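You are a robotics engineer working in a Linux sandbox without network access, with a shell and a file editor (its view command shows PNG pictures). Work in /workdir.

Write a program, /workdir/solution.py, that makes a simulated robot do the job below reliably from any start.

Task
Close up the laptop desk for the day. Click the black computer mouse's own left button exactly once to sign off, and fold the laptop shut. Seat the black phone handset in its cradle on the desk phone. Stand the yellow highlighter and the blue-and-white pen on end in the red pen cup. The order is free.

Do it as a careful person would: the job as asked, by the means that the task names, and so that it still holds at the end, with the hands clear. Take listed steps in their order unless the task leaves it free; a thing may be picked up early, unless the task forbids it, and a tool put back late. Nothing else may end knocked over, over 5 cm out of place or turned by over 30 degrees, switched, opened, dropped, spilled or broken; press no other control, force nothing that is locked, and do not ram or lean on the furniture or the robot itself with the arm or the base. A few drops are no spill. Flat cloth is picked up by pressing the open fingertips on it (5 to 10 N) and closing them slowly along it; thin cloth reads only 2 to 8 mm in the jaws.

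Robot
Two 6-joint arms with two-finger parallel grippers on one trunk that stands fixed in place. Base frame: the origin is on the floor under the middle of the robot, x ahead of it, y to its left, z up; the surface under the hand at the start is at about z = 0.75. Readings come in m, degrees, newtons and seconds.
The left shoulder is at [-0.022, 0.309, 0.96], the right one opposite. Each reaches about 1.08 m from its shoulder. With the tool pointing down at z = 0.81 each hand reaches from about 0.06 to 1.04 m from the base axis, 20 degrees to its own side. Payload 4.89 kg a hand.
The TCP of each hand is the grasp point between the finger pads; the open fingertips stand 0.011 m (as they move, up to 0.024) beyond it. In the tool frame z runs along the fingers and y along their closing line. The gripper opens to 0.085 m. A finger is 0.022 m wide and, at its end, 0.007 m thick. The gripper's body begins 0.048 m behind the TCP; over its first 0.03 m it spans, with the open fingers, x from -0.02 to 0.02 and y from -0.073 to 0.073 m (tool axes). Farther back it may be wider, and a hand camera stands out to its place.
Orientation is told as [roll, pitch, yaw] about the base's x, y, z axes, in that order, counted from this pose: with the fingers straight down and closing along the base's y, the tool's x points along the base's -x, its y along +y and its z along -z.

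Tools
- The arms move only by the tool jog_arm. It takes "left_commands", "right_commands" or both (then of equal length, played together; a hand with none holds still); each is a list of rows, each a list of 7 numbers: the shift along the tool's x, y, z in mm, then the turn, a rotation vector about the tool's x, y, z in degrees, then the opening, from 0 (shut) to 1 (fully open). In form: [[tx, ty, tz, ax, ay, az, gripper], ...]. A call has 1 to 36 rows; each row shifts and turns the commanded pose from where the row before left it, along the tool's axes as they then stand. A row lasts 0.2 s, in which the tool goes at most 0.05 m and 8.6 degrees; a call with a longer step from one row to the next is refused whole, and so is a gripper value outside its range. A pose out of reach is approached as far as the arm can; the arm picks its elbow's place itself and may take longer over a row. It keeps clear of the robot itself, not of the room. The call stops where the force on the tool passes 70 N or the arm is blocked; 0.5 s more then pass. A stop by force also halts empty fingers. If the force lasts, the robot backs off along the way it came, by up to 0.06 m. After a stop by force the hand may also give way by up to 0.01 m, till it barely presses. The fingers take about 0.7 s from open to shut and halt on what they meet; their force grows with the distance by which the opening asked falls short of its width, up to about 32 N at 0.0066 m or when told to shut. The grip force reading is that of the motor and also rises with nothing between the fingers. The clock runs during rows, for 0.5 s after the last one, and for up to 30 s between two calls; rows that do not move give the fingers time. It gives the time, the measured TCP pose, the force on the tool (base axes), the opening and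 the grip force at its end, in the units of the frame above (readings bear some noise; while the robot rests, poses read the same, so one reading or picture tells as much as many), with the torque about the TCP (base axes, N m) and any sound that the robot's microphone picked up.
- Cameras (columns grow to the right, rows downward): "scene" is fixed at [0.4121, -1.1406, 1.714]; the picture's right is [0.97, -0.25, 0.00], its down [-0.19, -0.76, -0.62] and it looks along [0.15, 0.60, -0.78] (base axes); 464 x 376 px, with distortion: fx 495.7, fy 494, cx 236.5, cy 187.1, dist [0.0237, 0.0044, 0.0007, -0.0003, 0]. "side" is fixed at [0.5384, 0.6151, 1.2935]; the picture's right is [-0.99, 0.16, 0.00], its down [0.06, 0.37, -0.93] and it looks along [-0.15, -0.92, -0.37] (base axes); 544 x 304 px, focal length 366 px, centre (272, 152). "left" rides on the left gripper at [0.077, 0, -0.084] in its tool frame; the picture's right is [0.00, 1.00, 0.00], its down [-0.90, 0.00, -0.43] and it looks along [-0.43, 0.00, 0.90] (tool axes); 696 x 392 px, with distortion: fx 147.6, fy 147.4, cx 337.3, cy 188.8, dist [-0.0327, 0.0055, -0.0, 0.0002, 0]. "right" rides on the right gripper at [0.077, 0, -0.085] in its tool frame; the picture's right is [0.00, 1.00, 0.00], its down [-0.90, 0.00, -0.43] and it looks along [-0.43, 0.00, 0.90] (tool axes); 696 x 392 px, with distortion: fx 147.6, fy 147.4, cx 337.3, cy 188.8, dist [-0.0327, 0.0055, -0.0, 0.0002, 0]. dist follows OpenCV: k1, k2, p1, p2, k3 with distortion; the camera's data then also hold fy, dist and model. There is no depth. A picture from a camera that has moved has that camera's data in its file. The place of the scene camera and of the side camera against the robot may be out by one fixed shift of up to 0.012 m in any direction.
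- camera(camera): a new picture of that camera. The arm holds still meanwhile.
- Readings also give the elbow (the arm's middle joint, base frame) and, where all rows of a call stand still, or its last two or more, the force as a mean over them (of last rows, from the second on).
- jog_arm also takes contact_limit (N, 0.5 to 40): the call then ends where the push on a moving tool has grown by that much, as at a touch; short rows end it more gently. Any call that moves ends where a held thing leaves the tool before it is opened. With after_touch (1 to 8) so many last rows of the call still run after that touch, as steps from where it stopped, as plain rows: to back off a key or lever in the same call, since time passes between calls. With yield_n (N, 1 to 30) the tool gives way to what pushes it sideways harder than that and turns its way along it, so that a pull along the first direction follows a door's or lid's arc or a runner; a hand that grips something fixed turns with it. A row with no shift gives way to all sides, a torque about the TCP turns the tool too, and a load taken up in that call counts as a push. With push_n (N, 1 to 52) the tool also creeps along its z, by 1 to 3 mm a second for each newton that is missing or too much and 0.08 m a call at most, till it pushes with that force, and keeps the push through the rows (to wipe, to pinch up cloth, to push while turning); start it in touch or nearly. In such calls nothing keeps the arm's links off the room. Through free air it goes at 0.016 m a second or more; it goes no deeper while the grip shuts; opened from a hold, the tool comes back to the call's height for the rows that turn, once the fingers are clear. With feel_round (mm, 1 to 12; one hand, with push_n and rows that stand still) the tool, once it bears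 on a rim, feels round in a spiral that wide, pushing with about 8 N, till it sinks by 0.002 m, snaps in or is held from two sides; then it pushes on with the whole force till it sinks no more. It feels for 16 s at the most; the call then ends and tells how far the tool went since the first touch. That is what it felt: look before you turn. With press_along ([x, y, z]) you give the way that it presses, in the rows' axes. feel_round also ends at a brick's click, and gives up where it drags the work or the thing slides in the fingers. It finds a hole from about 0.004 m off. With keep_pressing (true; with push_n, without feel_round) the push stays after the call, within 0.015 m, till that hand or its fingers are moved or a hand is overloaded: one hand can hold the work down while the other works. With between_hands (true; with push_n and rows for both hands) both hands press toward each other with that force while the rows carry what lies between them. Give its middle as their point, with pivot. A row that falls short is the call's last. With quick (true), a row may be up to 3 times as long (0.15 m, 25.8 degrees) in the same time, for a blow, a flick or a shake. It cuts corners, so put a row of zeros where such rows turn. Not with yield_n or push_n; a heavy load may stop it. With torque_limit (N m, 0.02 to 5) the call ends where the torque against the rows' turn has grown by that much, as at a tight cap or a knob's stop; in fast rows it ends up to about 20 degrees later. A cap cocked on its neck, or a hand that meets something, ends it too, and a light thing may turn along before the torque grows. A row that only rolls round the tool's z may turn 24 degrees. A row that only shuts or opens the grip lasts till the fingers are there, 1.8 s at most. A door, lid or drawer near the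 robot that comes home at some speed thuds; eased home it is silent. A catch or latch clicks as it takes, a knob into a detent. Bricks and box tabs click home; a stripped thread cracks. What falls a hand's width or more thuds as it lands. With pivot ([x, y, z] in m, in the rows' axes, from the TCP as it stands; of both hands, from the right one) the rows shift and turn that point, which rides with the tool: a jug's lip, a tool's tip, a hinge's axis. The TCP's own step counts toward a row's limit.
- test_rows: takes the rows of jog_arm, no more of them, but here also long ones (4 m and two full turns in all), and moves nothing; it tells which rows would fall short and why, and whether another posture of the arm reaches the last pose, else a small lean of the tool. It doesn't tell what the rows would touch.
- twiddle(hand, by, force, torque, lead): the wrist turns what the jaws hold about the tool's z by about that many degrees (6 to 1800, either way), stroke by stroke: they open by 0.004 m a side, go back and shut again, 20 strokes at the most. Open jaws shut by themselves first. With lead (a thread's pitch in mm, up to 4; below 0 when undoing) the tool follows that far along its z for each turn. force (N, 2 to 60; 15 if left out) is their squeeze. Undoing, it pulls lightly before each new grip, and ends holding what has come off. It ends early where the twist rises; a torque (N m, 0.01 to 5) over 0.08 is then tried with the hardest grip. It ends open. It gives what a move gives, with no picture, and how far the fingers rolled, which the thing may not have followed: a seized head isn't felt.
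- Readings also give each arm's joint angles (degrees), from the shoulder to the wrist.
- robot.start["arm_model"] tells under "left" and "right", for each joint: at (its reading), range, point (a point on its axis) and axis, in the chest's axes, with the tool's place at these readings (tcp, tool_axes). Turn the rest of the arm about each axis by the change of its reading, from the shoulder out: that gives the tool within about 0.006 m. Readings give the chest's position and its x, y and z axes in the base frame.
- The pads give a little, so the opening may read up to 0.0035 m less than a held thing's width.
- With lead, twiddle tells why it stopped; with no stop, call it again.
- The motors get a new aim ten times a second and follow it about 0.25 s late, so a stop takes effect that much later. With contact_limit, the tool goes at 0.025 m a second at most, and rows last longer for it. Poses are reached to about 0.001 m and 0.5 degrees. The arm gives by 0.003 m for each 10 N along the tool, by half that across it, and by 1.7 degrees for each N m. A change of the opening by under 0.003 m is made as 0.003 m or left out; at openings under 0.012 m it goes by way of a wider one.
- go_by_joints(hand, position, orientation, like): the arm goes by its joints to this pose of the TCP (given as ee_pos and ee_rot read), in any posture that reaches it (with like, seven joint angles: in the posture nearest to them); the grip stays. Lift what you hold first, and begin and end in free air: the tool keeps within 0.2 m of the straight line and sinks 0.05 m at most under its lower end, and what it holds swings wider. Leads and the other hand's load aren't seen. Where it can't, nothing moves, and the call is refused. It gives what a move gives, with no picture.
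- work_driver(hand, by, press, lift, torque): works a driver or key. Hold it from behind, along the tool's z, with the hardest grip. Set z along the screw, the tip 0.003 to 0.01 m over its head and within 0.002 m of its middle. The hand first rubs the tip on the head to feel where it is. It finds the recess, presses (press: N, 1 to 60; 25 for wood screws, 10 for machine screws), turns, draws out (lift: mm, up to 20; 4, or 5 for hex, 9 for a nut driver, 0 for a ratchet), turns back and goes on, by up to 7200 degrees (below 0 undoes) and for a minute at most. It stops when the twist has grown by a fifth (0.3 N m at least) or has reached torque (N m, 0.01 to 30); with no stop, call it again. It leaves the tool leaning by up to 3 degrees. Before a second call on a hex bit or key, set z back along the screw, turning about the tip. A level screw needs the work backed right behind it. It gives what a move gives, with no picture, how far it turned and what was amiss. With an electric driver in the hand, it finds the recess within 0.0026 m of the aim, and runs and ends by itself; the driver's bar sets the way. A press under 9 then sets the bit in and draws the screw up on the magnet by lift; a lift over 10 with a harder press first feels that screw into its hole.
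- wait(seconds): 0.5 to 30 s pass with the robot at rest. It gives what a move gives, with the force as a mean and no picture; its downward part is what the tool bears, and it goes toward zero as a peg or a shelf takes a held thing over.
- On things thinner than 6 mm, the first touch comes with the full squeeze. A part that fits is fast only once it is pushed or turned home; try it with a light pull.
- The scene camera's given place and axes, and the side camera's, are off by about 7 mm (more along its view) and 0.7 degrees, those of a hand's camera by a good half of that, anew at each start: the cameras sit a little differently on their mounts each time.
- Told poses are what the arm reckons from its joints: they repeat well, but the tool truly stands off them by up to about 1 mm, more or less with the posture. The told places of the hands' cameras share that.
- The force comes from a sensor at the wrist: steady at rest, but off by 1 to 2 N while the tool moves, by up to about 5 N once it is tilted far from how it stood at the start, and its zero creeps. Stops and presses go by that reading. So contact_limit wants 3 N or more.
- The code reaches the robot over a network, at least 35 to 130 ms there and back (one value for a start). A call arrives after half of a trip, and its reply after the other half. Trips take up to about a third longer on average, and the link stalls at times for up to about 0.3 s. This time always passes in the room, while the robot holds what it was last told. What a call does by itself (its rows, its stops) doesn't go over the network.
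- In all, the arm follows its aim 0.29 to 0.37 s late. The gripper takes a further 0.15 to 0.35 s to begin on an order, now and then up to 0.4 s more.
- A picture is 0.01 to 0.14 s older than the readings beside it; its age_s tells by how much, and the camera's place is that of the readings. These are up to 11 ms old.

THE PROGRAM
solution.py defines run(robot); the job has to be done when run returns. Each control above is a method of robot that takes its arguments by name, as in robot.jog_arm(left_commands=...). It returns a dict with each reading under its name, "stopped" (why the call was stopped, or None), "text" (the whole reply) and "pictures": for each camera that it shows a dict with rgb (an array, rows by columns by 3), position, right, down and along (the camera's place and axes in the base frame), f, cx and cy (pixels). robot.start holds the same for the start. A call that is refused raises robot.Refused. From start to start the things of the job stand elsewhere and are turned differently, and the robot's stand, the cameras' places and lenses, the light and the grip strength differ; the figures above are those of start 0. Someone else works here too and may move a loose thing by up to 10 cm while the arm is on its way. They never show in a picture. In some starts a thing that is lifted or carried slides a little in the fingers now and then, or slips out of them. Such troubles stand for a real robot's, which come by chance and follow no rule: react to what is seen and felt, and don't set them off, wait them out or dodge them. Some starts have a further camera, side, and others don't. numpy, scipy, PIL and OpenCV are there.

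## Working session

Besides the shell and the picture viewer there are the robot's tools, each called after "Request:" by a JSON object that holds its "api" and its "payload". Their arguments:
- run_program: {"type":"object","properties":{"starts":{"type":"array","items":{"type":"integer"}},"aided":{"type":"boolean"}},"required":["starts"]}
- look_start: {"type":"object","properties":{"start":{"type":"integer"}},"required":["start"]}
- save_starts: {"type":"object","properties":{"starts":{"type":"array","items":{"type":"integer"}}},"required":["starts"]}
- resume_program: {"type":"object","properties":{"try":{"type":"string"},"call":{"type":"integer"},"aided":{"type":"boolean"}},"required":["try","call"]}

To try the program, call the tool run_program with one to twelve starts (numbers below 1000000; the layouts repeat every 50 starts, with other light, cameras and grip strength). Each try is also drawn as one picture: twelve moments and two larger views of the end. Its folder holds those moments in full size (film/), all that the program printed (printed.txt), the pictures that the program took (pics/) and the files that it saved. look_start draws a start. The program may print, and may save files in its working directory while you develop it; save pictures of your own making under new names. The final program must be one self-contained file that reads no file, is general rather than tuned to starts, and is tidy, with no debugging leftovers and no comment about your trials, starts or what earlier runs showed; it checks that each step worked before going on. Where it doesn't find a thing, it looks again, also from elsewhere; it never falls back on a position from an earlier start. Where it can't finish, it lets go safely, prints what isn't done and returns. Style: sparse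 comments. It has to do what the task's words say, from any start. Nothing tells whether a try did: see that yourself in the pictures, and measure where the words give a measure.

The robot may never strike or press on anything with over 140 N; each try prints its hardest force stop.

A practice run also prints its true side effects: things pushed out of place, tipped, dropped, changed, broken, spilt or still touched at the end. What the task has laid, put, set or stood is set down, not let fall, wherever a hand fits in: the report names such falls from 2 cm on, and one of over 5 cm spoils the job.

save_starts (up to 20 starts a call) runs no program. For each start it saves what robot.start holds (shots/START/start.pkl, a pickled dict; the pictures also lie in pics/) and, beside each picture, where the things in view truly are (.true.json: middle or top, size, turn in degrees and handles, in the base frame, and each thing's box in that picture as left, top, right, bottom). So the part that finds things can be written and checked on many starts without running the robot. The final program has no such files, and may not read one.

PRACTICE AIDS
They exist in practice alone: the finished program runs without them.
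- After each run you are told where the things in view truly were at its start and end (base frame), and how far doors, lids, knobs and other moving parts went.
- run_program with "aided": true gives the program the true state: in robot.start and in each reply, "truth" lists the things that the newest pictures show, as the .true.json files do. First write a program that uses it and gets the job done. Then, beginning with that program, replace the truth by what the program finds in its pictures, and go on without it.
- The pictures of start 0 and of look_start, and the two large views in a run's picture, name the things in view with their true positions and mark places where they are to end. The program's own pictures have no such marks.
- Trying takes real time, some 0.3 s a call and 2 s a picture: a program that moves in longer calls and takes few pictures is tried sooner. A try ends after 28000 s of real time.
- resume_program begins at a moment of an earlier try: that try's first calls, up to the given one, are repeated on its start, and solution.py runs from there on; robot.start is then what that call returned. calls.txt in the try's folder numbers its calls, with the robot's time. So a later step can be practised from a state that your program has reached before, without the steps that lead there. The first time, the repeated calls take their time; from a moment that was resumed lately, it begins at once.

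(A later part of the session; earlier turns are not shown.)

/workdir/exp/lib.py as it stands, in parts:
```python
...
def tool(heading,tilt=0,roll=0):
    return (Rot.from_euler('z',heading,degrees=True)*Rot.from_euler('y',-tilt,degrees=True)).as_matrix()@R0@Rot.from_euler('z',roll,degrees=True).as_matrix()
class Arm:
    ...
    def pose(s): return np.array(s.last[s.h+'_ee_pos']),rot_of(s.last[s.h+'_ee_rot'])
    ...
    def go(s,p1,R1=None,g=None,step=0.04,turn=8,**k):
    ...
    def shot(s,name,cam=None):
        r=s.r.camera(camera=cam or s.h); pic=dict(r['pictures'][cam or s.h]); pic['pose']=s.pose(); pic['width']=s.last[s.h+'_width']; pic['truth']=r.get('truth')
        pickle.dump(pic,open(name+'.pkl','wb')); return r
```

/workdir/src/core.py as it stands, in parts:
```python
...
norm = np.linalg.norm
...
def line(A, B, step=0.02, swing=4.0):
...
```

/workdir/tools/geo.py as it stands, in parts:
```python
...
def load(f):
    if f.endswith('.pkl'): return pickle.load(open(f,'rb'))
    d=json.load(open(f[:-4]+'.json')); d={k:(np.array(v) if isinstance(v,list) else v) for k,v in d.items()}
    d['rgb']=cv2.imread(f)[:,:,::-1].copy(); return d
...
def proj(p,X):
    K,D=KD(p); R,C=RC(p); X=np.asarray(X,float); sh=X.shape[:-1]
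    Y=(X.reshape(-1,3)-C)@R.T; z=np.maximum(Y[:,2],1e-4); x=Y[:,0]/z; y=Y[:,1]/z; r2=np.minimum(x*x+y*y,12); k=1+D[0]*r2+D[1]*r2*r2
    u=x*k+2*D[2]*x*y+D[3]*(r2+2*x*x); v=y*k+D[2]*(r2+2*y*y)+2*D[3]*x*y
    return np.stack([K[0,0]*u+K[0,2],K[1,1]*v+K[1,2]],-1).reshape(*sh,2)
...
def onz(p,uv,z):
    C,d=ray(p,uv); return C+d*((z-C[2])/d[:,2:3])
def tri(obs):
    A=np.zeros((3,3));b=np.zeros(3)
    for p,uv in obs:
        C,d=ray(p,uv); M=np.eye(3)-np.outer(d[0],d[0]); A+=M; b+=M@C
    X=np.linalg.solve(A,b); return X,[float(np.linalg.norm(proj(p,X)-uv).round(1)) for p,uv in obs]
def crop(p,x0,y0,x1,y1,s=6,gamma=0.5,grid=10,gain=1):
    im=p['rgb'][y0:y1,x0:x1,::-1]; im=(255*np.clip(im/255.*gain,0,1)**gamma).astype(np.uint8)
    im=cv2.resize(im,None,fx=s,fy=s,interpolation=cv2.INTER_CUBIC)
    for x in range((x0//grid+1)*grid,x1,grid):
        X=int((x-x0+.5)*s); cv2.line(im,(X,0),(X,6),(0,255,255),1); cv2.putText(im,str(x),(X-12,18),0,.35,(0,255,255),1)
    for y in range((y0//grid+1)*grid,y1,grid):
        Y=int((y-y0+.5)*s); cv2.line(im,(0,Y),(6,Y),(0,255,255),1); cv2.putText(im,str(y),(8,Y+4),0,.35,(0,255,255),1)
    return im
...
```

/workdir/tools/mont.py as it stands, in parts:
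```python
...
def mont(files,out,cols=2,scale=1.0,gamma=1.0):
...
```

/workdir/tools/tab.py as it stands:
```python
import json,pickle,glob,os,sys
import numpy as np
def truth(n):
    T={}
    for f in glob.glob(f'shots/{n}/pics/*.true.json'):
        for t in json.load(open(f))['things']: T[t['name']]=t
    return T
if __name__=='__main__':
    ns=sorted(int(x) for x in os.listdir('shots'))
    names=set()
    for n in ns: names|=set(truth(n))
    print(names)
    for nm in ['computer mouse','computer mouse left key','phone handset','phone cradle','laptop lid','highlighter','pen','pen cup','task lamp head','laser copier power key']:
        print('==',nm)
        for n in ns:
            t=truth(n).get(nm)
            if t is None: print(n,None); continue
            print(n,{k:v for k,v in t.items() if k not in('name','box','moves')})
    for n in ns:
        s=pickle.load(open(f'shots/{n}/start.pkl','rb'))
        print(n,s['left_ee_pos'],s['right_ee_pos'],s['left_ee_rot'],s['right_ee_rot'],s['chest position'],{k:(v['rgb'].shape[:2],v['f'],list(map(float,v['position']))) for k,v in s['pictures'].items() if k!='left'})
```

```bash
cd /workdir && python3 - <<'E'
import sys; sys.path.insert(0,'tools')
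from geo import *; from mont import mont
from tab import truth
ims=[]
for n in range(40):
    t=truth(n); c=np.array(t['phone cradle']['top']); u=np.array([.643,-.766,0]); v=np.array([.766,.643,0])
    X=c-.15*u-.17*v+[0,0,.29]
    for cam in('scene','side'):
        p=load(f'shots/{n}/pics/000_{cam}.png'); uv=proj(p,X); h,w=p['rgb'].shape[:2]
        d=np.linalg.norm(X-p['position'])
        if 40<uv[0]<w-40 and 40<uv[1]<h-40: ims.append((d/p['f'],n,cam,np.round(p['position'],2)))
ims.sort(key=lambda a:a[0])
for i in ims[:30]: print(i)
E
```

```text
(np.float64(0.001514639765800413), 0, 'scene', array([ 0.41, -1.14,  1.71]))
(np.float64(0.0015257788292999735), 2, 'scene', array([ 0.46, -1.1 ,  1.71]))
(np.float64(0.0015868313140811388), 16, 'scene', array([ 0.1 , -1.06,  1.63]))
(np.float64(0.0015931714959325032), 3, 'scene', array([ 0.35, -1.13,  1.66]))
(np.float64(0.0016477500631872667), 37, 'scene', array([ 0.4 , -1.1 ,  1.75]))
(np.float64(0.0017004454411445602), 12, 'scene', array([ 0.39, -1.05,  1.79]))
(np.float64(0.0017041594704114873), 24, 'scene', array([ 0.61, -1.2 ,  1.59]))
(np.float64(0.0017100373887570014), 21, 'scene', array([ 0.27, -1.09,  1.73]))
(np.float64(0.0017222358034002544), 28, 'scene', array([ 0.26, -1.06,  1.7 ]))
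(np.float64(0.0017699188956545476), 26, 'scene', array([ 0.61, -1.17,  1.63]))
(np.float64(0.0017791823323238297), 17, 'scene', array([ 0.6 , -1.21,  1.64]))
(np.float64(0.001799680632273938), 19, 'scene', array([ 0.6 , -1.2 ,  1.65]))
(np.float64(0.0018298395329364547), 20, 'side', array([ 0.05, -1.27,  1.22]))
(np.float64(0.0018675544458282745), 29, 'side', array([-0.04, -1.2 ,  1.2 ]))
(np.float64(0.0020177365539985346), 25, 'scene', array([ 0.72, -1.23,  1.6 ]))
(np.float64(0.002145259133546552), 27, 'scene', array([-0.08, -0.79,  1.73]))
(np.float64(0.002211624190647532), 32, 'scene', array([ 0.6 , -1.1 ,  1.75]))
(np.float64(0.002213430001683282), 10, 'scene', array([ 0.82, -1.18,  1.61]))
(np.float64(0.002247584073174672), 4, 'scene', array([ 0.75, -1.1 ,  1.67]))
(np.float64(0.0022925343277618005), 36, 'side', array([-0.19, -0.95,  1.37]))
(np.float64(0.0024534235214063037), 31, 'scene', array([ 0.68, -1.3 ,  2.04]))
(np.float64(0.002463788114656395), 6, 'scene', array([ 0.04, -1.  ,  1.7 ]))
(np.float64(0.0025403393188721465), 5, 'scene', array([ 0.97, -0.92,  1.74]))
(np.float64(0.0025974200437563037), 15, 'scene', array([ 0.84, -0.94,  1.79]))
(np.float64(0.002616399020653263), 34, 'scene', array([ 0.88, -1.19,  2.04]))
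(np.float64(0.002750037622592702), 38, 'scene', array([ 0.  , -0.84,  1.78]))
(np.float64(0.0033955891656852542), 36, 'scene', array([0.63, 0.68, 1.88]))
(np.float64(0.0034856320426667592), 7, 'scene', array([0.61, 0.82, 1.69]))
(np.float64(0.0035054606212290827), 6, 'side', array([0.83, 0.6 , 1.14]))
(np.float64(0.0035110053660252815), 11, 'scene', array([0.51, 0.51, 1.54]))
```

```bash
cd /workdir && python3 - <<'E'
import sys; sys.path.insert(0,'tools')
from geo import *; from mont import mont
from tab import truth
ims=[]
for n,cam in((20,'side'),(29,'side'),(36,'side'),(24,'scene'),(16,'scene'),(5,'scene')):
    t=truth(n); c=np.array(t['phone cradle']['top']); c[2]=0; u=np.array([.643,-.766,0]); v=np.array([.766,.643,0])
    W=lambda a,b,z:c+a*u+b*v+[0,0,z]
    p=load(f'shots/{n}/pics/000_{cam}.png'); uv=proj(p,W(-.12,-.2,1.04)).astype(int); h,w=p['rgb'].shape[:2]
    x0,y0=max(0,uv[0]-75),max(0,uv[1]-60); x1,y1=min(w,x0+150),min(h,y0+120)
    im=crop(p,x0,y0,x1,y1,4,0.6)
    def L(a,b,col):
        A=(proj(p,np.array([a,b]))-[x0,y0]+.5)*4; cv2.line(im,tuple(A[0].astype(int)),tuple(A[1].astype(int)),col,1)
    for z,col in((1.02,(0,0,255)),(1.09,(0,255,0))):
        L(W(-.185,-.141,z),W(.17,-.141,z),col); L(W(-.185,-.141,z),W(-.185,-.53,z),col)
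    L(W(-.185,-.141,.75),W(-.185,-.141,1.09),(0,0,255))
    cv2.putText(im,f'{n} {cam}',(40,40),0,.6,(255,0,255),2)
    ims.append(im)
mont(ims,'v/a.png',3)
E
```

```text
(no output)
```

View /workdir/v/a.png

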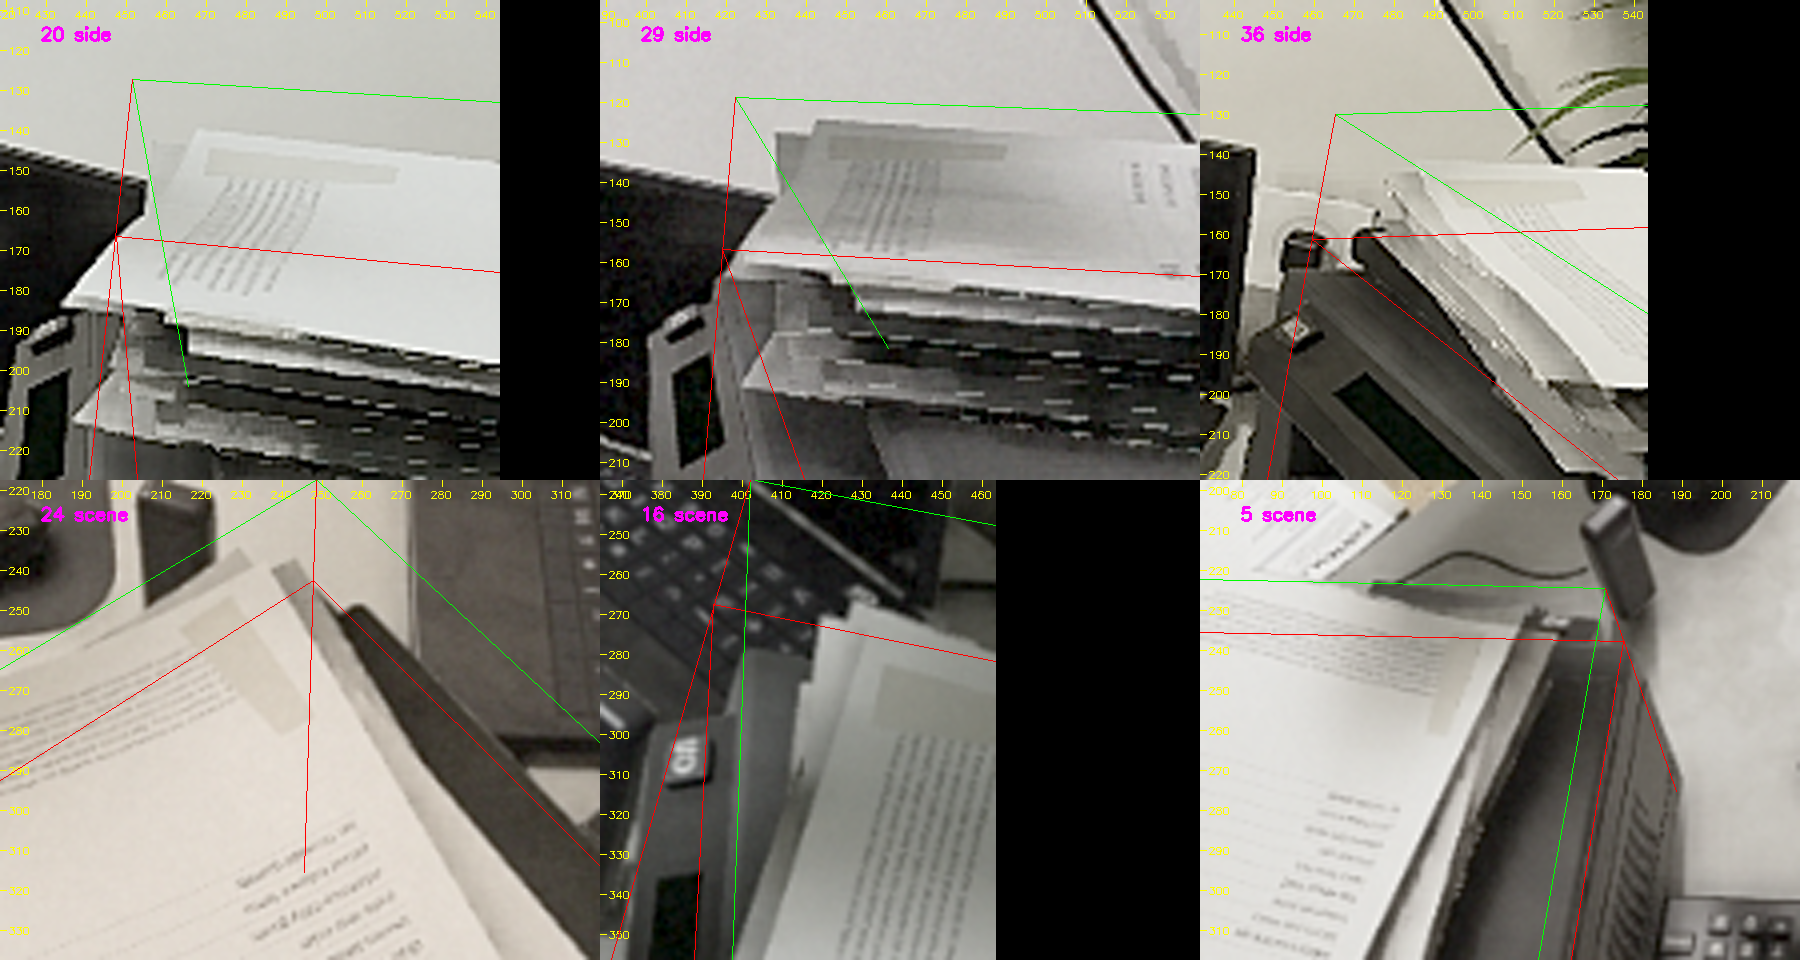

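```bash
cd /workdir && python3 - <<'E'
import sys; sys.path.insert(0,'tools')
from geo import *; from mont import mont
from tab import truth
np.set_printoptions(precision=3,suppress=True)
u=np.array([.643,-.766,0]); v=np.array([.766,.643,0]); B=np.array([u,v,[0,0,1]])
P={}
key={20:(434,189),29:(411,166),36:(453,183),16:(386,306),5:(160,233)}
for n,cam in((20,'side'),(29,'side'),(36,'side'),(24,'scene'),(16,'scene'),(5,'scene')):
    t=truth(n); c=np.array(t['phone cradle']['top']); c[2]=0
    p=load(f'shots/{n}/pics/000_{cam}.png'); p['position']=B@(p['position']-c)
    for k in('right','down','along'): p[k]=B@p[k]
    K=B@(np.array([.555,-.823,.991])-[.839,-.854,0])
    if n in key:
        d=key[n]-proj(p,K); print(n,d); p['cx']+=d[0]; p['cy']+=d[1]
    P[n]=p
print(K)
print(tri([(P[n],uv) for n,uv in {20:(469,140),29:(443.5,124.5),24:(236,237),16:(428,267),5:(154,230)}.items()]))
print(tri([(P[n],uv) for n,uv in {20:(457,142),29:(433,127.5),16:(419,271)}.items()]))
print('copier corner',tri([(P[n],uv) for n,uv in {36:(471,159),24:(257,248),5:(174,238)}.items()]))
for z in(1.08,): print(onz(P[5],[(154,230),(118,318),(124,318)],z),onz(P[24],[(236,237),(297,338)],z))
print(onz(P[5],[(160,245),(130,318)],1.03),onz(P[24],[(241,235),(319,330)],1.03))
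print(onz(P[5],[(174,238),(165,318)],1.01),onz(P[24],[(259,249),(319,302)],1.01))
E
```

```text
20 [ 1.25  -1.739]
29 [  3.469 -13.897]
36 [-7.997 -2.766]
16 [12.579  1.653]
5 [ 2.706 -2.156]
[-0.206 -0.198  0.991]
(array([-0.164, -0.184,  1.076]), [2.4, 7.6, 5.6, 1.9, 2.8])
(array([-0.175, -0.182,  1.064]), [4.2, 3.8, 1.7])
copier corner (array([-0.16 , -0.149,  1.031]), [6.9, 4.0, 4.7])
[[-0.169 -0.187  1.08 ]
 [ 0.028 -0.22   1.08 ]
 [ 0.028 -0.208  1.08 ]] [[-0.171 -0.179  1.08 ]
 [ 0.014 -0.221  1.08 ]]
[[-0.154 -0.18   1.03 ]
 [ 0.017 -0.213  1.03 ]] [[-0.2   -0.145  1.03 ]
 [ 0.012 -0.166  1.03 ]]
[[-0.183 -0.153  1.01 ]
 [ 0.011 -0.143  1.01 ]] [[-0.167 -0.129  1.01 ]
 [-0.026 -0.121  1.01 ]]
```

```bash
cd /workdir && cat > exp/e4.py <<'E'
def run(robot):
    a=Arm(robot,'right')
    a.go([0.55,-0.58,1.05],tool(-50,30),g=0.3)
    a.go([0.76,-0.76,1.02],tool(-50,30))
    for t in (20,30,40):
        a.go([0.837,-0.852,1.0 if t>25 else .97],tool(-50,t))
        for z in np.arange(.965,.865,-.006):
            a.go([0.837,-0.852,z],tool(-50,t),step=.003)
            p,R=a.pose()
            if np.linalg.norm(p-[0.837,-0.852,z])>.0025 or a.last['stopped']:
                print('TOUCH',t,z,a.last['text'][:600]); break
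        a.shot('t%d'%t,'scene')
        a.go([0.837,-0.852,.97],tool(-50,t))
E
cp solution.py v/draft_solution.py; cat exp/lib.py exp/e4.py > solution.py
```

```text
(no output)
```

Request:
{"api": "run_program", "payload": {"starts": [0], "aided": true}}

```text
start 0: the program ran to its end; ended at 42 s after 32 calls; force stops 0; side effects: none; picture: runs/006_start0/film.png
truly, at the start (base frame, m): computer mouse left key middle [0.407, -0.578, 0.784], slid to -0.0 (shut 0.0, open 0.002); phone handset middle [0.585, -0.681, 0.825], turned -25.0 degrees; phone cradle top [0.839, -0.854, 0.762], turned -140.0 degrees; laptop lid middle [0.866, -0.56, 0.879], turned to 75.0 degrees (shut 0.0, open 125.0); highlighter middle [0.363, -0.369, 0.758], turned 178.0 degrees; pen cup middle [0.282, -0.17, 0.803], turned 121.0 degrees; pen middle [0.36, -0.06, 0.755], turned 180.0 degrees; laser copier power key middle [0.556, -0.825, 0.988], slid to -0.0 (shut 0.0, open 0.003); task lamp head middle [0.712, -0.675, 1.356], turned to -0.0 degrees (shut -30.0, open 40.0); computer mouse right key middle [0.418, -0.597, 0.784], slid to -0.0 (shut 0.0, open 0.002); computer mouse middle [0.39, -0.6, 0.771], turned -60.0 degrees; keyboard alt key middle [0.486, -0.044, 0.767], slid to -0.0 (shut 0.0, open 0.003); keyboard z key middle [0.505, -0.037, 0.768], slid to -0.0 (shut 0.0, open 0.003); keyboard x key middle [0.511, -0.055, 0.768], slid to -0.0 (shut 0.0, open 0.003); keyboard ctrl key middle [0.476, -0.012, 0.767], slid to -0.0 (shut 0.0, open 0.003); keyboard c key middle [0.517, -0.073, 0.768], slid to -0.0 (shut 0.0, open 0.003)
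truly, at the end (base frame, m): computer mouse left key middle [0.407, -0.578, 0.784], slid to -0.0 (shut 0.0, open 0.002); phone handset middle [0.585, -0.681, 0.825], turned -25.0 degrees; phone cradle top [0.839, -0.854, 0.762], turned -140.0 degrees; laptop lid middle [0.866, -0.56, 0.879], turned to 75.0 degrees (shut 0.0, open 125.0); highlighter middle [0.363, -0.369, 0.758], turned 178.0 degrees; pen cup middle [0.282, -0.17, 0.803], turned 121.0 degrees; pen middle [0.36, -0.06, 0.755], turned 180.0 degrees; desk phone one key middle [0.798, -0.883, 0.814], slid to -0.0 (shut 0.0, open 0.003); desk phone two key middle [0.781, -0.897, 0.814], slid to -0.0 (shut 0.0, open 0.003); desk phone four key middle [0.785, -0.867, 0.806], slid to -0.0 (shut 0.0, open 0.003); desk phone five key middle [0.768, -0.881, 0.806], slid to -0.0 (shut 0.0, open 0.003); desk phone three key middle [0.764, -0.911, 0.814], slid to -0.0 (shut 0.0, open 0.003); desk phone seven key middle [0.772, -0.852, 0.797], slid to -0.0 (shut 0.0, open 0.003); desk phone six key middle [0.751, -0.895, 0.806], slid to -0.0 (shut 0.0, open 0.003); desk phone eight key middle [0.755, -0.866, 0.797], slid to -0.0 (shut 0.0, open 0.003); lucky bamboo middle [0.878, -1.042, 0.957], turned 179.0 degrees
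truly, parts that move: computer mouse left key slides from 0 (shut) to 2 (open) mm: -0 at the start, -0 to -0 on the way, -0 at the end; laptop lid turns from 0 (shut) to 125 (open) degrees: 75 at the start, 75 to 75 on the way, 75 at the end; laser copier power key slides from 0 (shut) to 3 (open) mm: -0 at the start, -0 to -0 on the way, -0 at the end; task lamp head turns from -30 (shut) to 40 (open) degrees: -0 at the start, -0 to -0 on the way, -0 at the end; computer mouse right key slides from 0 (shut) to 2 (open) mm: -0 at the start, -0 to -0 on the way, -0 at the end; keyboard alt key slides from 0 (shut) to 3 (open) mm: -0 at the start, -0 to -0 on the way, -0 at the end; keyboard z key slides from 0 (shut) to 3 (open) mm: -0 at the start, -0 to -0 on the way, -0 at the end; keyboard x key slides from 0 (shut) to 3 (open) mm: -0 at the start, -0 to -0 on the way, -0 at the end
ne
TOUCH 30 0.9229999999999999 time: 30.4
left_ee_pos: [0.4715, -0.0512, 1.1568]
left_ee_rot: [0.0, 0.0, 0.0]
left_ft_force: [-0.8, -0.4, -0.5]
left_torque: [0.03, -0.11, 0.0]
left_width: 0.0851
left_finger_force: 0.1
left_joint angles: [36.5, 16.5, 0.0, 68.9, 85.4, 90.0, 36.5]
left_elbow: [0.153, 0.3419, 1.3668]
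right_ee_pos: [0.8377, -0.852, 0.926]
right_ee_rot: [0.3, -30.5, -50.2]
right_ft_force: [-1.5, 0.0, -1.3]
right_torque: [-0.02, -0.27, 0.09]
right_width: 0.0252
right_finger_force: 0.0
right_joint angles: [-35.8, 48.5, 0.0, 65.0, 143.3, 97.0, 12.5]
right_elbow: [0.3219, -0.6009, 1.2409]
right joints allow a turn ab
go right [ 0.837 -0.852  0.97 ] err [-0.2  0.  -2.9] [-0.2 -0.2  0. ] F [-1.3, 0.1, -1.9] w 0.0252 q [-35.8, 46.3, 0.0, 62.3, 137.6, 97.2, 12.4] t 31.5 None
go right [ 0.837 -0.852  1.   ] err [-0.3  0.3 -0.3] [ 0.  -0.3 -0.1] F [-2.5, 0.4, -2.1] w 0.0252 q [-35.2, 43.4, 0.0, 68.4, 150.5, 99.4, 11.6] t 32.7 None
go right [ 0.837 -0.852  0.965] err [0.4 0.1 1.1] [-0.1 -0.1  0.5] F [-2.3, 0.1, -1.7] w 0.0252 q [-35.1, 45.5, 0.0, 70.1, 154.6, 99.5, 10.9] t 35.8 None
go right [ 0.837 -0.852  0.959] err [ 0.3 -0.1  0.3] [ 0.2  0.1 -0.2] F [-2.5, 0.0, -1.5] w 0.0252 q [-35.2, 45.9, 0.0, 70.6, 155.6, 99.3, 11.6] t 37.1 None
go right [ 0.837 -0.852  0.953] err [-0.6  0.1 -0.9] [-0.1  0.3 -0. ] F [-2.4, -0.5, -1.7] w 0.0252 q [-35.1, 46.3, 0.0, 71.1, 156.7, 99.7, 11.4] t 38.5 None
go right [ 0.837 -0.852  0.947] err [0.6 0.6 1.8] [-0.  -0.3 -0. ] F [-2.9, 0.0, -1.5] w 0.0252 q [-35.1, 46.6, 0.0, 70.7, 156.1, 99.4, 11.6] t 39.6 None
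go right [ 0.837 -0.852  0.941] err [ 0.4 -0.1  7.5] [ 0.2  0.6 -0.1] F [-2.1, -0.1, -1.9] w 0.0252 q [-35.2, 46.8, 0.0, 71.2, 157.6, 99.3, 11.4] t 40.9 None
TOUCH 40 0.941 time: 40.9
left_ee_pos: [0.471, -0.0506, 1.1571]
left_ee_rot: [-0.1, -0.1, 0.0]
left_ft_force: [0.2, 0.4, -0.5]
left_torque: [-0.07, 0.03, 0.01]
left_width: 0.0851
left_finger_force: 0.0
left_joint angles: [36.5, 16.5, 0.0, 68.9, 85.4, 90.0, 36.5]
left_elbow: [0.153, 0.3419, 1.3668]
right_ee_pos: [0.8374, -0.8521, 0.9485]
right_ee_rot: [0.3, -40.6, -50.1]
right_ft_force: [-2.1, -0.1, -1.9]
right_torque: [-0.07, -0.4, 0.16]
right_width: 0.0252
right_finger_force: 0.0
right_joint angles: [-35.2, 46.8, 0.0, 71.2, 157.6, 99.3, 11.4]
right_elbow: [0.317, -0.5931, 1.2511]
right joints allow a turn a
go right [ 0.837 -0.852  0.97 ] err [-0.8 -0.9 -8.8] [-0.2 -0.5  0.2] F [-2.4, 0.0, -1.9] w 0.0252 q [-35.2, 45.7, 0.0, 70.2, 154.4, 99.4, 11.3] t 41.9 None
```

```bash
cd /workdir && grep -E "^go|TOUCH" runs/006_start0/printed.txt | cut -c1-200 | head -36; python3 - <<'E'
import sys; sys.path.insert(0,'tools')
from geo import *; from mont import mont
mont([crop(load(f'runs/006_start0/t{t}.pkl'),200,100,464,376,2.4.__int__(),.7,50) for t in (20,30,40)],'v/a.png',3)
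E
```

```text
go right [ 0.55 -0.58  1.05] err [0.2 0.5 0.1] [ 0.1  0.1 -0.2] F [-2.0, 0.0, -1.3] w 0.0252 q [-27.9, -6.2, 0.0, 122.0, 144.0, 100.8, 19.5] t 2.4 None
go right [ 0.76 -0.76  1.02] err [ 0.8  0.  -1.3] [ 0.1 -0.2  0.3] F [-1.9, -0.1, -1.6] w 0.0252 q [-33.2, 29.2, 0.0, 83.4, 141.3, 98.1, 14.4] t 4.7 None
go right [ 0.837 -0.852  0.97 ] err [-0.5 -0.2  0.5] [-0.3 -0.  -0.2] F [-1.2, 0.5, -1.1] w 0.0252 q [-36.4, 49.2, 0.0, 51.5, 120.1, 94.9, 13.0] t 6.2 None
go right [ 0.837 -0.852  0.965] err [ 0.  -0.1  0.2] [ 0.2 -0.2  0.2] F [-1.3, -0.1, -0.6] w 0.0252 q [-36.6, 49.4, 0.0, 51.8, 120.5, 94.3, 12.5] t 7.3 None
go right [ 0.837 -0.852  0.959] err [ 0.   0.  -0.3] [-0.   0.2 -0.3] F [-1.2, -0.2, -0.8] w 0.0252 q [-36.5, 49.5, 0.0, 52.9, 122.1, 94.7, 13.0] t 8.6 None
go right [ 0.837 -0.852  0.953] err [-0.2 -0.2 -0.1] [0.2 0.3 0.2] F [-1.2, 0.1, -0.6] w 0.0252 q [-36.5, 49.7, 0.0, 53.5, 122.9, 94.5, 12.5] t 9.8 None
go right [ 0.837 -0.852  0.947] err [0.  0.2 0.3] [-0.3 -0.2 -0.2] F [-1.3, 0.2, -0.9] w 0.0252 q [-36.4, 50.1, 0.0, 53.2, 122.5, 94.8, 13.0] t 10.9 None
go right [ 0.837 -0.852  0.941] err [0.2 0.3 0. ] [-0.1 -0.2  0.3] F [-1.2, 0.5, -0.8] w 0.0252 q [-36.5, 50.4, 0.0, 53.7, 123.4, 94.6, 12.5] t 12.2 None
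go right [ 0.837 -0.852  0.935] err [-0.2  0.3  0. ] [0.2 0.2 0.2] F [-1.3, 0.0, -0.9] w 0.0252 q [-36.5, 50.4, 0.0, 54.8, 125.0, 94.4, 12.5] t 13.5 None
go right [ 0.837 -0.852  0.929] err [0.3 0.6 1.6] [-0.   0.3 -0.3] F [-1.3, 0.0, -1.3] w 0.0252 q [-36.4, 50.6, 0.0, 55.1, 125.5, 94.6, 13.0] t 14.8 None
go right [ 0.837 -0.852  0.923] err [1.8 1.1 6.3] [ 0.   0.3 -0.2] F [-1.6, 0.2, -1.2] w 0.0252 q [-36.4, 51.0, 0.0, 54.7, 125.4, 94.6, 13.0] t 16.1 None
TOUCH 20 0.9229999999999999 time: 16.1
go right [ 0.837 -0.852  0.97 ] err [-1.3 -2.3 -7.9] [-0.1 -0.4  0.4] F [-1.4, -0.2, -1.2] w 0.0252 q [-36.7, 49.6, 0.0, 51.8, 120.6, 94.5, 12.2] t 17.3 None
go right [ 0.837 -0.852  1.   ] err [-0.3  0.   0. ] [ 0.   0.  -0.3] F [-2.2, 0.2, -1.9] w 0.0252 q [-35.8, 44.8, 0.0, 60.2, 134.2, 97.0, 12.6] t 18.4 None
go right [ 0.837 -0.852  0.965] err [-0.1  0.   0.8] [-0.1  0.  -0.3] F [-2.1, 0.1, -1.3] w 0.0252 q [-35.8, 46.3, 0.0, 62.6, 138.2, 97.0, 12.6] t 21.6 None
go right [ 0.837 -0.852  0.959] err [ 0.  -0.1 -0.1] [-0.  -0.4  0.3] F [-1.9, 0.3, -1.6] w 0.0252 q [-35.8, 46.8, 0.0, 62.6, 138.2, 96.9, 12.0] t 22.9 None
go right [ 0.837 -0.852  0.953] err [0.6 0.8 2.1] [ 0.   0.2 -0.3] F [-1.8, 0.4, -1.7] w 0.0252 q [-35.8, 46.9, 0.0, 63.4, 139.7, 97.0, 12.6] t 24.0 None
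go right [ 0.837 -0.852  0.947] err [-0.6 -0.2 -1. ] [ 0.1 -0.2  0.4] F [-1.4, 0.0, -1.6] w 0.0252 q [-35.9, 47.3, 0.0, 63.7, 140.2, 96.9, 11.9] t 25.3 None
go right [ 0.837 -0.852  0.941] err [ 0.1 -0.1 -0.8] [-0.1 -0.1  0. ] F [-1.6, 0.1, -1.5] w 0.0252 q [-35.8, 47.8, 0.0, 63.8, 140.7, 97.2, 12.4] t 26.4 None
go right [ 0.837 -0.852  0.935] err [ 0.  -0.5 -0.6] [ 0.1  0.2 -0.2] F [-1.9, 0.0, -1.1] w 0.0252 q [-35.9, 48.0, 0.0, 64.6, 142.1, 97.0, 12.5] t 27.6 None
go right [ 0.837 -0.852  0.929] err [ 0.  -0.4  0.3] [-0.2 -0.1  0. ] F [-2.0, 0.0, -1.1] w 0.0252 q [-35.8, 48.4, 0.0, 64.4, 141.8, 97.2, 12.4] t 29.0 None
go right [ 0.837 -0.852  0.923] err [0.7 0.  3. ] [ 0.2  0.5 -0.2] F [-1.5, 0.0, -1.3] w 0.0252 q [-35.8, 48.5, 0.0, 65.0, 143.3, 97.0, 12.5] t 30.4 None
TOUCH 30 0.9229999999999999 time: 30.4
go right [ 0.837 -0.852  0.97 ] err [-0.2  0.  -2.9] [-0.2 -0.2  0. ] F [-1.3, 0.1, -1.9] w 0.0252 q [-35.8, 46.3, 0.0, 62.3, 137.6, 97.2, 12.4] t 31.5 None
go right [ 0.837 -0.852  1.   ] err [-0.3  0.3 -0.3] [ 0.  -0.3 -0.1] F [-2.5, 0.4, -2.1] w 0.0252 q [-35.2, 43.4, 0.0, 68.4, 150.5, 99.4, 11.6] t 32.7 None
go right [ 0.837 -0.852  0.965] err [0.4 0.1 1.1] [-0.1 -0.1  0.5] F [-2.3, 0.1, -1.7] w 0.0252 q [-35.1, 45.5, 0.0, 70.1, 154.6, 99.5, 10.9] t 35.8 None
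go right [ 0.837 -0.852  0.959] err [ 0.3 -0.1  0.3] [ 0.2  0.1 -0.2] F [-2.5, 0.0, -1.5] w 0.0252 q [-35.2, 45.9, 0.0, 70.6, 155.6, 99.3, 11.6] t 37.1 None
go right [ 0.837 -0.852  0.953] err [-0.6  0.1 -0.9] [-0.1  0.3 -0. ] F [-2.4, -0.5, -1.7] w 0.0252 q [-35.1, 46.3, 0.0, 71.1, 156.7, 99.7, 11.4] t 38.5 None
go right [ 0.837 -0.852  0.947] err [0.6 0.6 1.8] [-0.  -0.3 -0. ] F [-2.9, 0.0, -1.5] w 0.0252 q [-35.1, 46.6, 0.0, 70.7, 156.1, 99.4, 11.6] t 39.6 None
go right [ 0.837 -0.852  0.941] err [ 0.4 -0.1  7.5] [ 0.2  0.6 -0.1] F [-2.1, -0.1, -1.9] w 0.0252 q [-35.2, 46.8, 0.0, 71.2, 157.6, 99.3, 11.4] t 40.9 None
TOUCH 40 0.941 time: 40.9
go right [ 0.837 -0.852  0.97 ] err [-0.8 -0.9 -8.8] [-0.2 -0.5  0.2] F [-2.4, 0.0, -1.9] w 0.0252 q [-35.2, 45.7, 0.0, 70.2, 154.4, 99.4, 11.3] t 41.9 None
```

View /workdir/v/a.png

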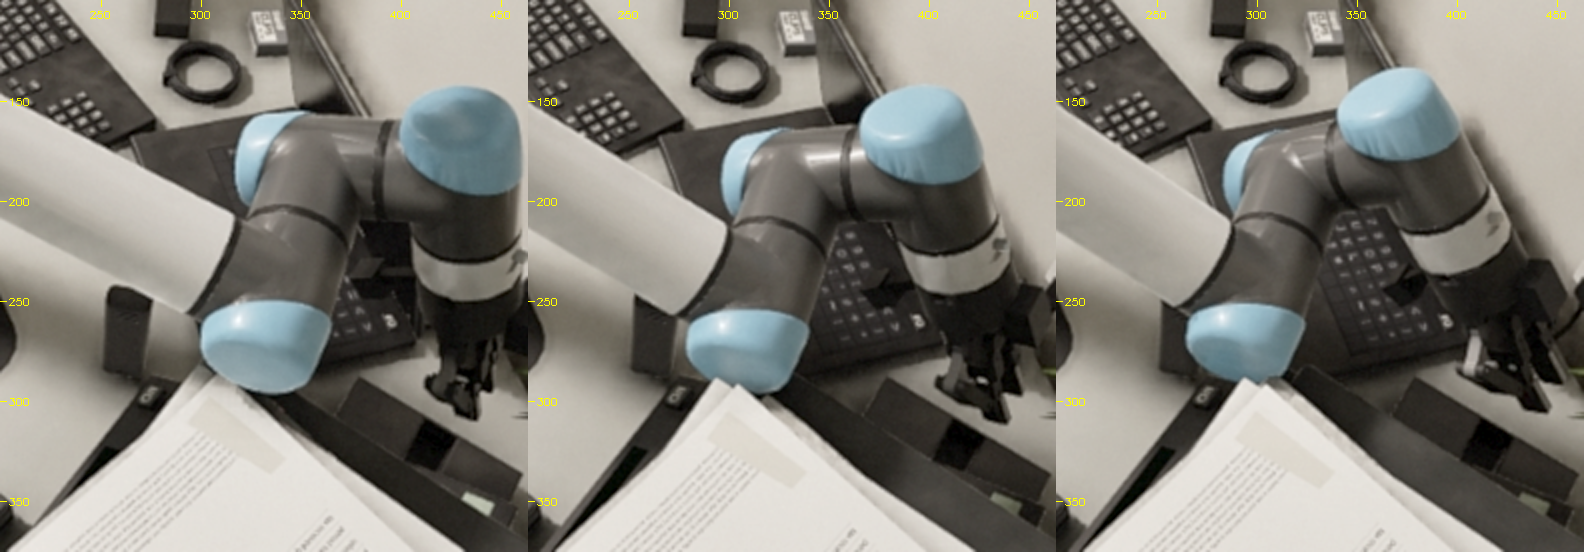

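```bash
cd /workdir && cat > exp/e5.py <<'E'
def wrist1(p,R):
    z=R[:,2]; w=p-.242*z-np.array([.06,-.42,.96]); pan=np.arctan2(w[1],w[0])-np.arcsin(.134/np.hypot(*w[:2]))
    ah=np.array([np.cos(pan),np.sin(pan),0]); left=np.cross([0,0,1],ah); pitch=np.arctan2(-z@ah,-z[2])
    return w-.1*(np.cos(pitch)*ah-np.sin(pitch)*np.array([0,0,1]))-.134*left+np.array([.06,-.42,.96])
U=np.array([.643,-.766,0]); V=np.array([.766,.643,0]); O=np.array([.839,-.854,0])
def tcp_for(u,v,z,R):
    E=O+u*U+v*V+[0,0,z]; p=E+[.2,0,-.1]
    for _ in range(30): p=p+E-wrist1(p,R)
    return p
def run(robot):
    a=Arm(robot,'right')
    a.go([0.55,-0.58,1.05],tool(-50,30),g=0.0)
    R=tool(-50,45)
    for u in(-.22,-.18,-.15,-.12,-.09):
        for v in(-.16,-.145,-.13,-.115,-.10):
            a.go(tcp_for(u,v,1.14,R),R); a.go(tcp_for(u,v,1.14,R),R); hit=None
            for z in np.arange(1.13,1.005,-.008):
                P=tcp_for(u,v,z,R); a.go(P,R,step=.004)
                e=wrist1(*a.pose())-O
                if np.linalg.norm(a.pose()[0]-P)>.003 or a.last['stopped']:
                    hit=1; break
            print('PROBE',u,v,hit,np.round([e@U,e@V,e[2]],4),a.last['stopped'])
            a.go(tcp_for(u,v,1.14,R),R)
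    print('END')
E
cat exp/lib.py exp/e5.py > solution.py
```

```text
(no output)
```

Request:
{"api": "run_program", "payload": {"starts": [0]}}

```text
start 0: the program ran to its end; ended at 329 s after 274 calls; force stops 0; side effects: none; picture: runs/007_start0/film.png
truly, at the start (base frame, m): computer mouse left key middle [0.407, -0.578, 0.784], slid to -0.0 (shut 0.0, open 0.002); phone handset middle [0.585, -0.681, 0.825], turned -25.0 degrees; phone cradle top [0.839, -0.854, 0.762], turned -140.0 degrees; laptop lid middle [0.866, -0.56, 0.879], turned to 75.0 degrees (shut 0.0, open 125.0); highlighter middle [0.363, -0.369, 0.758], turned 178.0 degrees; pen cup middle [0.282, -0.17, 0.803], turned 121.0 degrees; pen middle [0.36, -0.06, 0.755], turned 180.0 degrees; laser copier power key middle [0.556, -0.825, 0.988], slid to -0.0 (shut 0.0, open 0.003); task lamp head middle [0.712, -0.675, 1.356], turned to -0.0 degrees (shut -30.0, open 40.0); computer mouse right key middle [0.418, -0.597, 0.784], slid to -0.0 (shut 0.0, open 0.002); computer mouse middle [0.39, -0.6, 0.771], turned -60.0 degrees; keyboard alt key middle [0.486, -0.044, 0.767], slid to -0.0 (shut 0.0, open 0.003); keyboard z key middle [0.505, -0.037, 0.768], slid to -0.0 (shut 0.0, open 0.003); keyboard x key middle [0.511, -0.055, 0.768], slid to -0.0 (shut 0.0, open 0.003); keyboard ctrl key middle [0.476, -0.012, 0.767], slid to -0.0 (shut 0.0, open 0.003); keyboard c key middle [0.517, -0.073, 0.768], slid to -0.0 (shut 0.0, open 0.003)
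truly, at the end (base frame, m): computer mouse left key middle [0.407, -0.578, 0.784], slid to -0.0 (shut 0.0, open 0.002); phone handset middle [0.585, -0.681, 0.825], turned -25.0 degrees; phone cradle top [0.839, -0.854, 0.762], turned -140.0 degrees; laptop lid middle [0.866, -0.56, 0.879], turned to 75.0 degrees (shut 0.0, open 125.0); highlighter middle [0.363, -0.369, 0.758], turned 178.0 degrees; pen cup middle [0.282, -0.17, 0.803], turned 121.0 degrees; pen middle [0.36, -0.06, 0.755], turned 180.0 degrees; task lamp cord middle [0.967, -1.006, 0.948]; lucky bamboo middle [0.852, -1.114, 0.951], turned 176.0 degrees; laptop plug middle [0.996, -0.75, 0.86], turned -90.0 degrees; desk phone one key middle [0.798, -0.883, 0.814], slid to -0.0 (shut 0.0, open 0.003); desk phone plug middle [0.996, -1.11, 0.86], turned -90.0 degrees; desk phone two key middle [0.781, -0.897, 0.814], slid to -0.0 (shut 0.0, open 0.003); desk phone four key middle [0.785, -0.867, 0.806], slid to -0.0 (shut 0.0, open 0.003); desk phone three key middle [0.764, -0.911, 0.814], slid to -0.0 (shut 0.0, open 0.003); desk phone five key middle [0.768, -0.881, 0.806], slid to -0.0 (shut 0.0, open 0.003)
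truly, parts that move: computer mouse left key slides from 0 (shut) to 2 (open) mm: -0 at the start, -0 to -0 on the way, -0 at the end; laptop lid turns from 0 (shut) to 125 (open) degrees: 75 at the start, 75 to 75 on the way, 75 at the end; laser copier power key slides from 0 (shut) to 3 (open) mm: -0 at the start, -0 to -0 on the way, -0 at the end; task lamp head turns from -30 (shut) to 40 (open) degrees: -0 at the start, -0 to -0 on the way, -0 at the end; computer mouse right key slides from 0 (shut) to 2 (open) mm: -0 at the start, -0 to -0 on the way, -0 at the end; keyboard alt key slides from 0 (shut) to 3 (open) mm: -0 at the start, -0 to -0 on the way, -0 at the end; keyboard z key slides from 0 (shut) to 3 (open) mm: -0 at the start, -0 to -0 on the way, -0 at the end; keyboard x key slides from 0 (shut) to 3 (open) mm: -0 at the start, -0 to -0 on the way, -0 at the end
 None
go right [ 0.9385 -0.921   0.9723] err [-0.  -0.1  1. ] [ 0.1  0.2 -0.1] F [-2.5, -0.4, -1.0] w 0.0 q [-34.8, 64.6, 0.0, 35.3, 144.1, 100.7, 11.0] t 312.7 None
go right [ 0.9385 -0.921   0.9643] err [-0.2 -0.1  5.2] [-0.1  0.1 -0. ] F [-2.6, -0.6, -0.9] w 0.0 q [-34.7, 64.9, 0.0, 35.5, 144.4, 100.8, 10.9] t 314.1 None
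PROBE -0.09 -0.115 1 [-0.0902 -0.1148  1.0708] None
go right [ 0.9385 -0.921   1.0383] err [ 0.3  0.1 -5.6] [-0.1 -0.3  0.1] F [-2.6, -0.4, -1.3] w 0.0 q [-34.7, 63.2, 0.0, 29.1, 136.0, 100.8, 10.9] t 315.2 None
go right [ 0.9489 -0.9089  1.0381] err [-0.1 -0.4 -1.1] [-0.2 -0.3  0.1] F [-2.4, -0.3, -1.0] w 0.0 q [-33.7, 64.3, 0.0, 26.3, 134.1, 101.6, 11.6] t 316.1 None
go right [ 0.9489 -0.9089  1.0381] err [-0.2  0.5  0.6] [ 0.1  0.2 -0.1] F [-2.5, -0.3, -1.3] w 0.0 q [-33.6, 63.9, 0.0, 27.1, 135.0, 101.5, 11.8] t 317.0 None
go right [ 0.9489 -0.9089  1.0281] err [-0.2 -0.3  0.3] [ 0.1  0.2 -0.1] F [-2.4, -0.4, -0.9] w 0.0 q [-33.7, 64.1, 0.0, 28.2, 136.3, 101.4, 11.7] t 318.3 None
go right [ 0.9489 -0.9089  1.0201] err [ 0.  -0.2 -0.3] [ 0.2 -0.4 -0.1] F [-2.1, -0.5, -0.9] w 0.0 q [-33.7, 64.5, 0.0, 28.3, 136.3, 101.2, 11.9] t 319.7 None
go right [ 0.9489 -0.9089  1.0121] err [0.2 0.  0.2] [-0.2  0.   0.1] F [-2.5, -0.5, -0.8] w 0.0 q [-33.6, 64.6, 0.0, 29.5, 137.9, 101.7, 11.6] t 320.8 None
go right [ 0.9489 -0.9089  1.0041] err [0.  0.  0.1] [ 0.   0.4 -0.1] F [-2.5, -0.5, -1.0] w 0.0 q [-33.6, 64.5, 0.0, 31.0, 139.8, 101.5, 11.7] t 322.1 None
go right [ 0.9489 -0.9089  0.9961] err [ 0.  -0.1 -0.3] [ 0.1 -0.3 -0.1] F [-2.5, -0.1, -0.9] w 0.0 q [-33.7, 64.9, 0.0, 31.0, 139.5, 101.3, 11.9] t 323.4 None
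go right [ 0.9489 -0.9089  0.9881] err [0.  0.2 0.8] [-0.2  0.   0.1] F [-2.3, -0.4, -1.0] w 0.0 q [-33.6, 65.1, 0.0, 31.9, 140.7, 101.7, 11.6] t 324.5 None
go right [ 0.9489 -0.9089  0.9801] err [0.  0.1 0.4] [-0.2  0.   0.1] F [-2.6, -0.1, -0.9] w 0.0 q [-33.6, 65.4, 0.0, 32.5, 141.7, 101.7, 11.6] t 325.9 None
go right [ 0.9489 -0.9089  0.9721] err [-0.1  0.3 -1.3] [ 0.3  0.1 -0.4] F [-2.9, -0.2, -0.7] w 0.0 q [-33.7, 65.5, 0.0, 33.8, 143.3, 101.1, 12.0] t 327.2 None
go right [ 0.9489 -0.9089  0.9641] err [-0.7 -0.5  3. ] [-0.2  0.1  0.1] F [-2.4, -0.1, -1.0] w 0.0 q [-33.7, 65.9, 0.0, 33.7, 143.4, 101.7, 11.6] t 328.3 None
PROBE -0.09 -0.1 1 [-0.0903 -0.0999  1.0686] None
go right [ 0.9489 -0.9089  1.0381] err [ 0.9  0.  -3.2] [ 0.1 -0.3 -0.1] F [-2.2, -0.5, -1.4] w 0.0 q [-33.7, 64.5, 0.0, 26.3, 134.3, 101.3, 11.9] t 329.4 None
END
```

```bash
cd /workdir && grep -E "PROBE" runs/007_start0/printed.txt | cut -c1-200
```

```text
PROBE -0.22 -0.16 1 [-0.221  -0.1602  1.0592] None
PROBE -0.22 -0.145 1 [-0.2218 -0.1448  1.0581] None
PROBE -0.22 -0.13 1 [-0.2213 -0.1298  1.054 ] None
PROBE -0.22 -0.115 1 [-0.2204 -0.1154  1.0455] None
PROBE -0.22 -0.1 1 [-0.2183 -0.1013  1.041 ] None
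PROBE -0.18 -0.16 1 [-0.1805 -0.1595  1.1265] None
PROBE -0.18 -0.145 1 [-0.1816 -0.1451  1.0828] None
PROBE -0.18 -0.13 1 [-0.1806 -0.1288  1.0779] None
PROBE -0.18 -0.115 1 [-0.1804 -0.1138  1.0685] None
PROBE -0.18 -0.1 1 [-0.1818 -0.0985  1.0356] None
PROBE -0.15 -0.16 1 [-0.1511 -0.1587  1.1265] None
PROBE -0.15 -0.145 1 [-0.1507 -0.1429  1.1077] None
PROBE -0.15 -0.13 1 [-0.1509 -0.1294  1.0784] None
PROBE -0.15 -0.115 1 [-0.1513 -0.1142  1.0703] None
PROBE -0.15 -0.1 1 [-0.1513 -0.0983  1.0532] None
PROBE -0.12 -0.16 1 [-0.1207 -0.1595  1.1256] None
PROBE -0.12 -0.145 1 [-0.1218 -0.1431  1.1143] None
PROBE -0.12 -0.13 1 [-0.1214 -0.1302  1.0776] None
PROBE -0.12 -0.115 1 [-0.1206 -0.1153  1.0701] None
PROBE -0.12 -0.1 1 [-0.1206 -0.1     1.0611] None
PROBE -0.09 -0.16 1 [-0.0911 -0.1592  1.1341] None
PROBE -0.09 -0.145 1 [-0.0909 -0.1438  1.083 ] None
PROBE -0.09 -0.13 1 [-0.0898 -0.1281  1.0778] None
PROBE -0.09 -0.115 1 [-0.0902 -0.1148  1.0708] None
PROBE -0.09 -0.1 1 [-0.0903 -0.0999  1.0686] None
```

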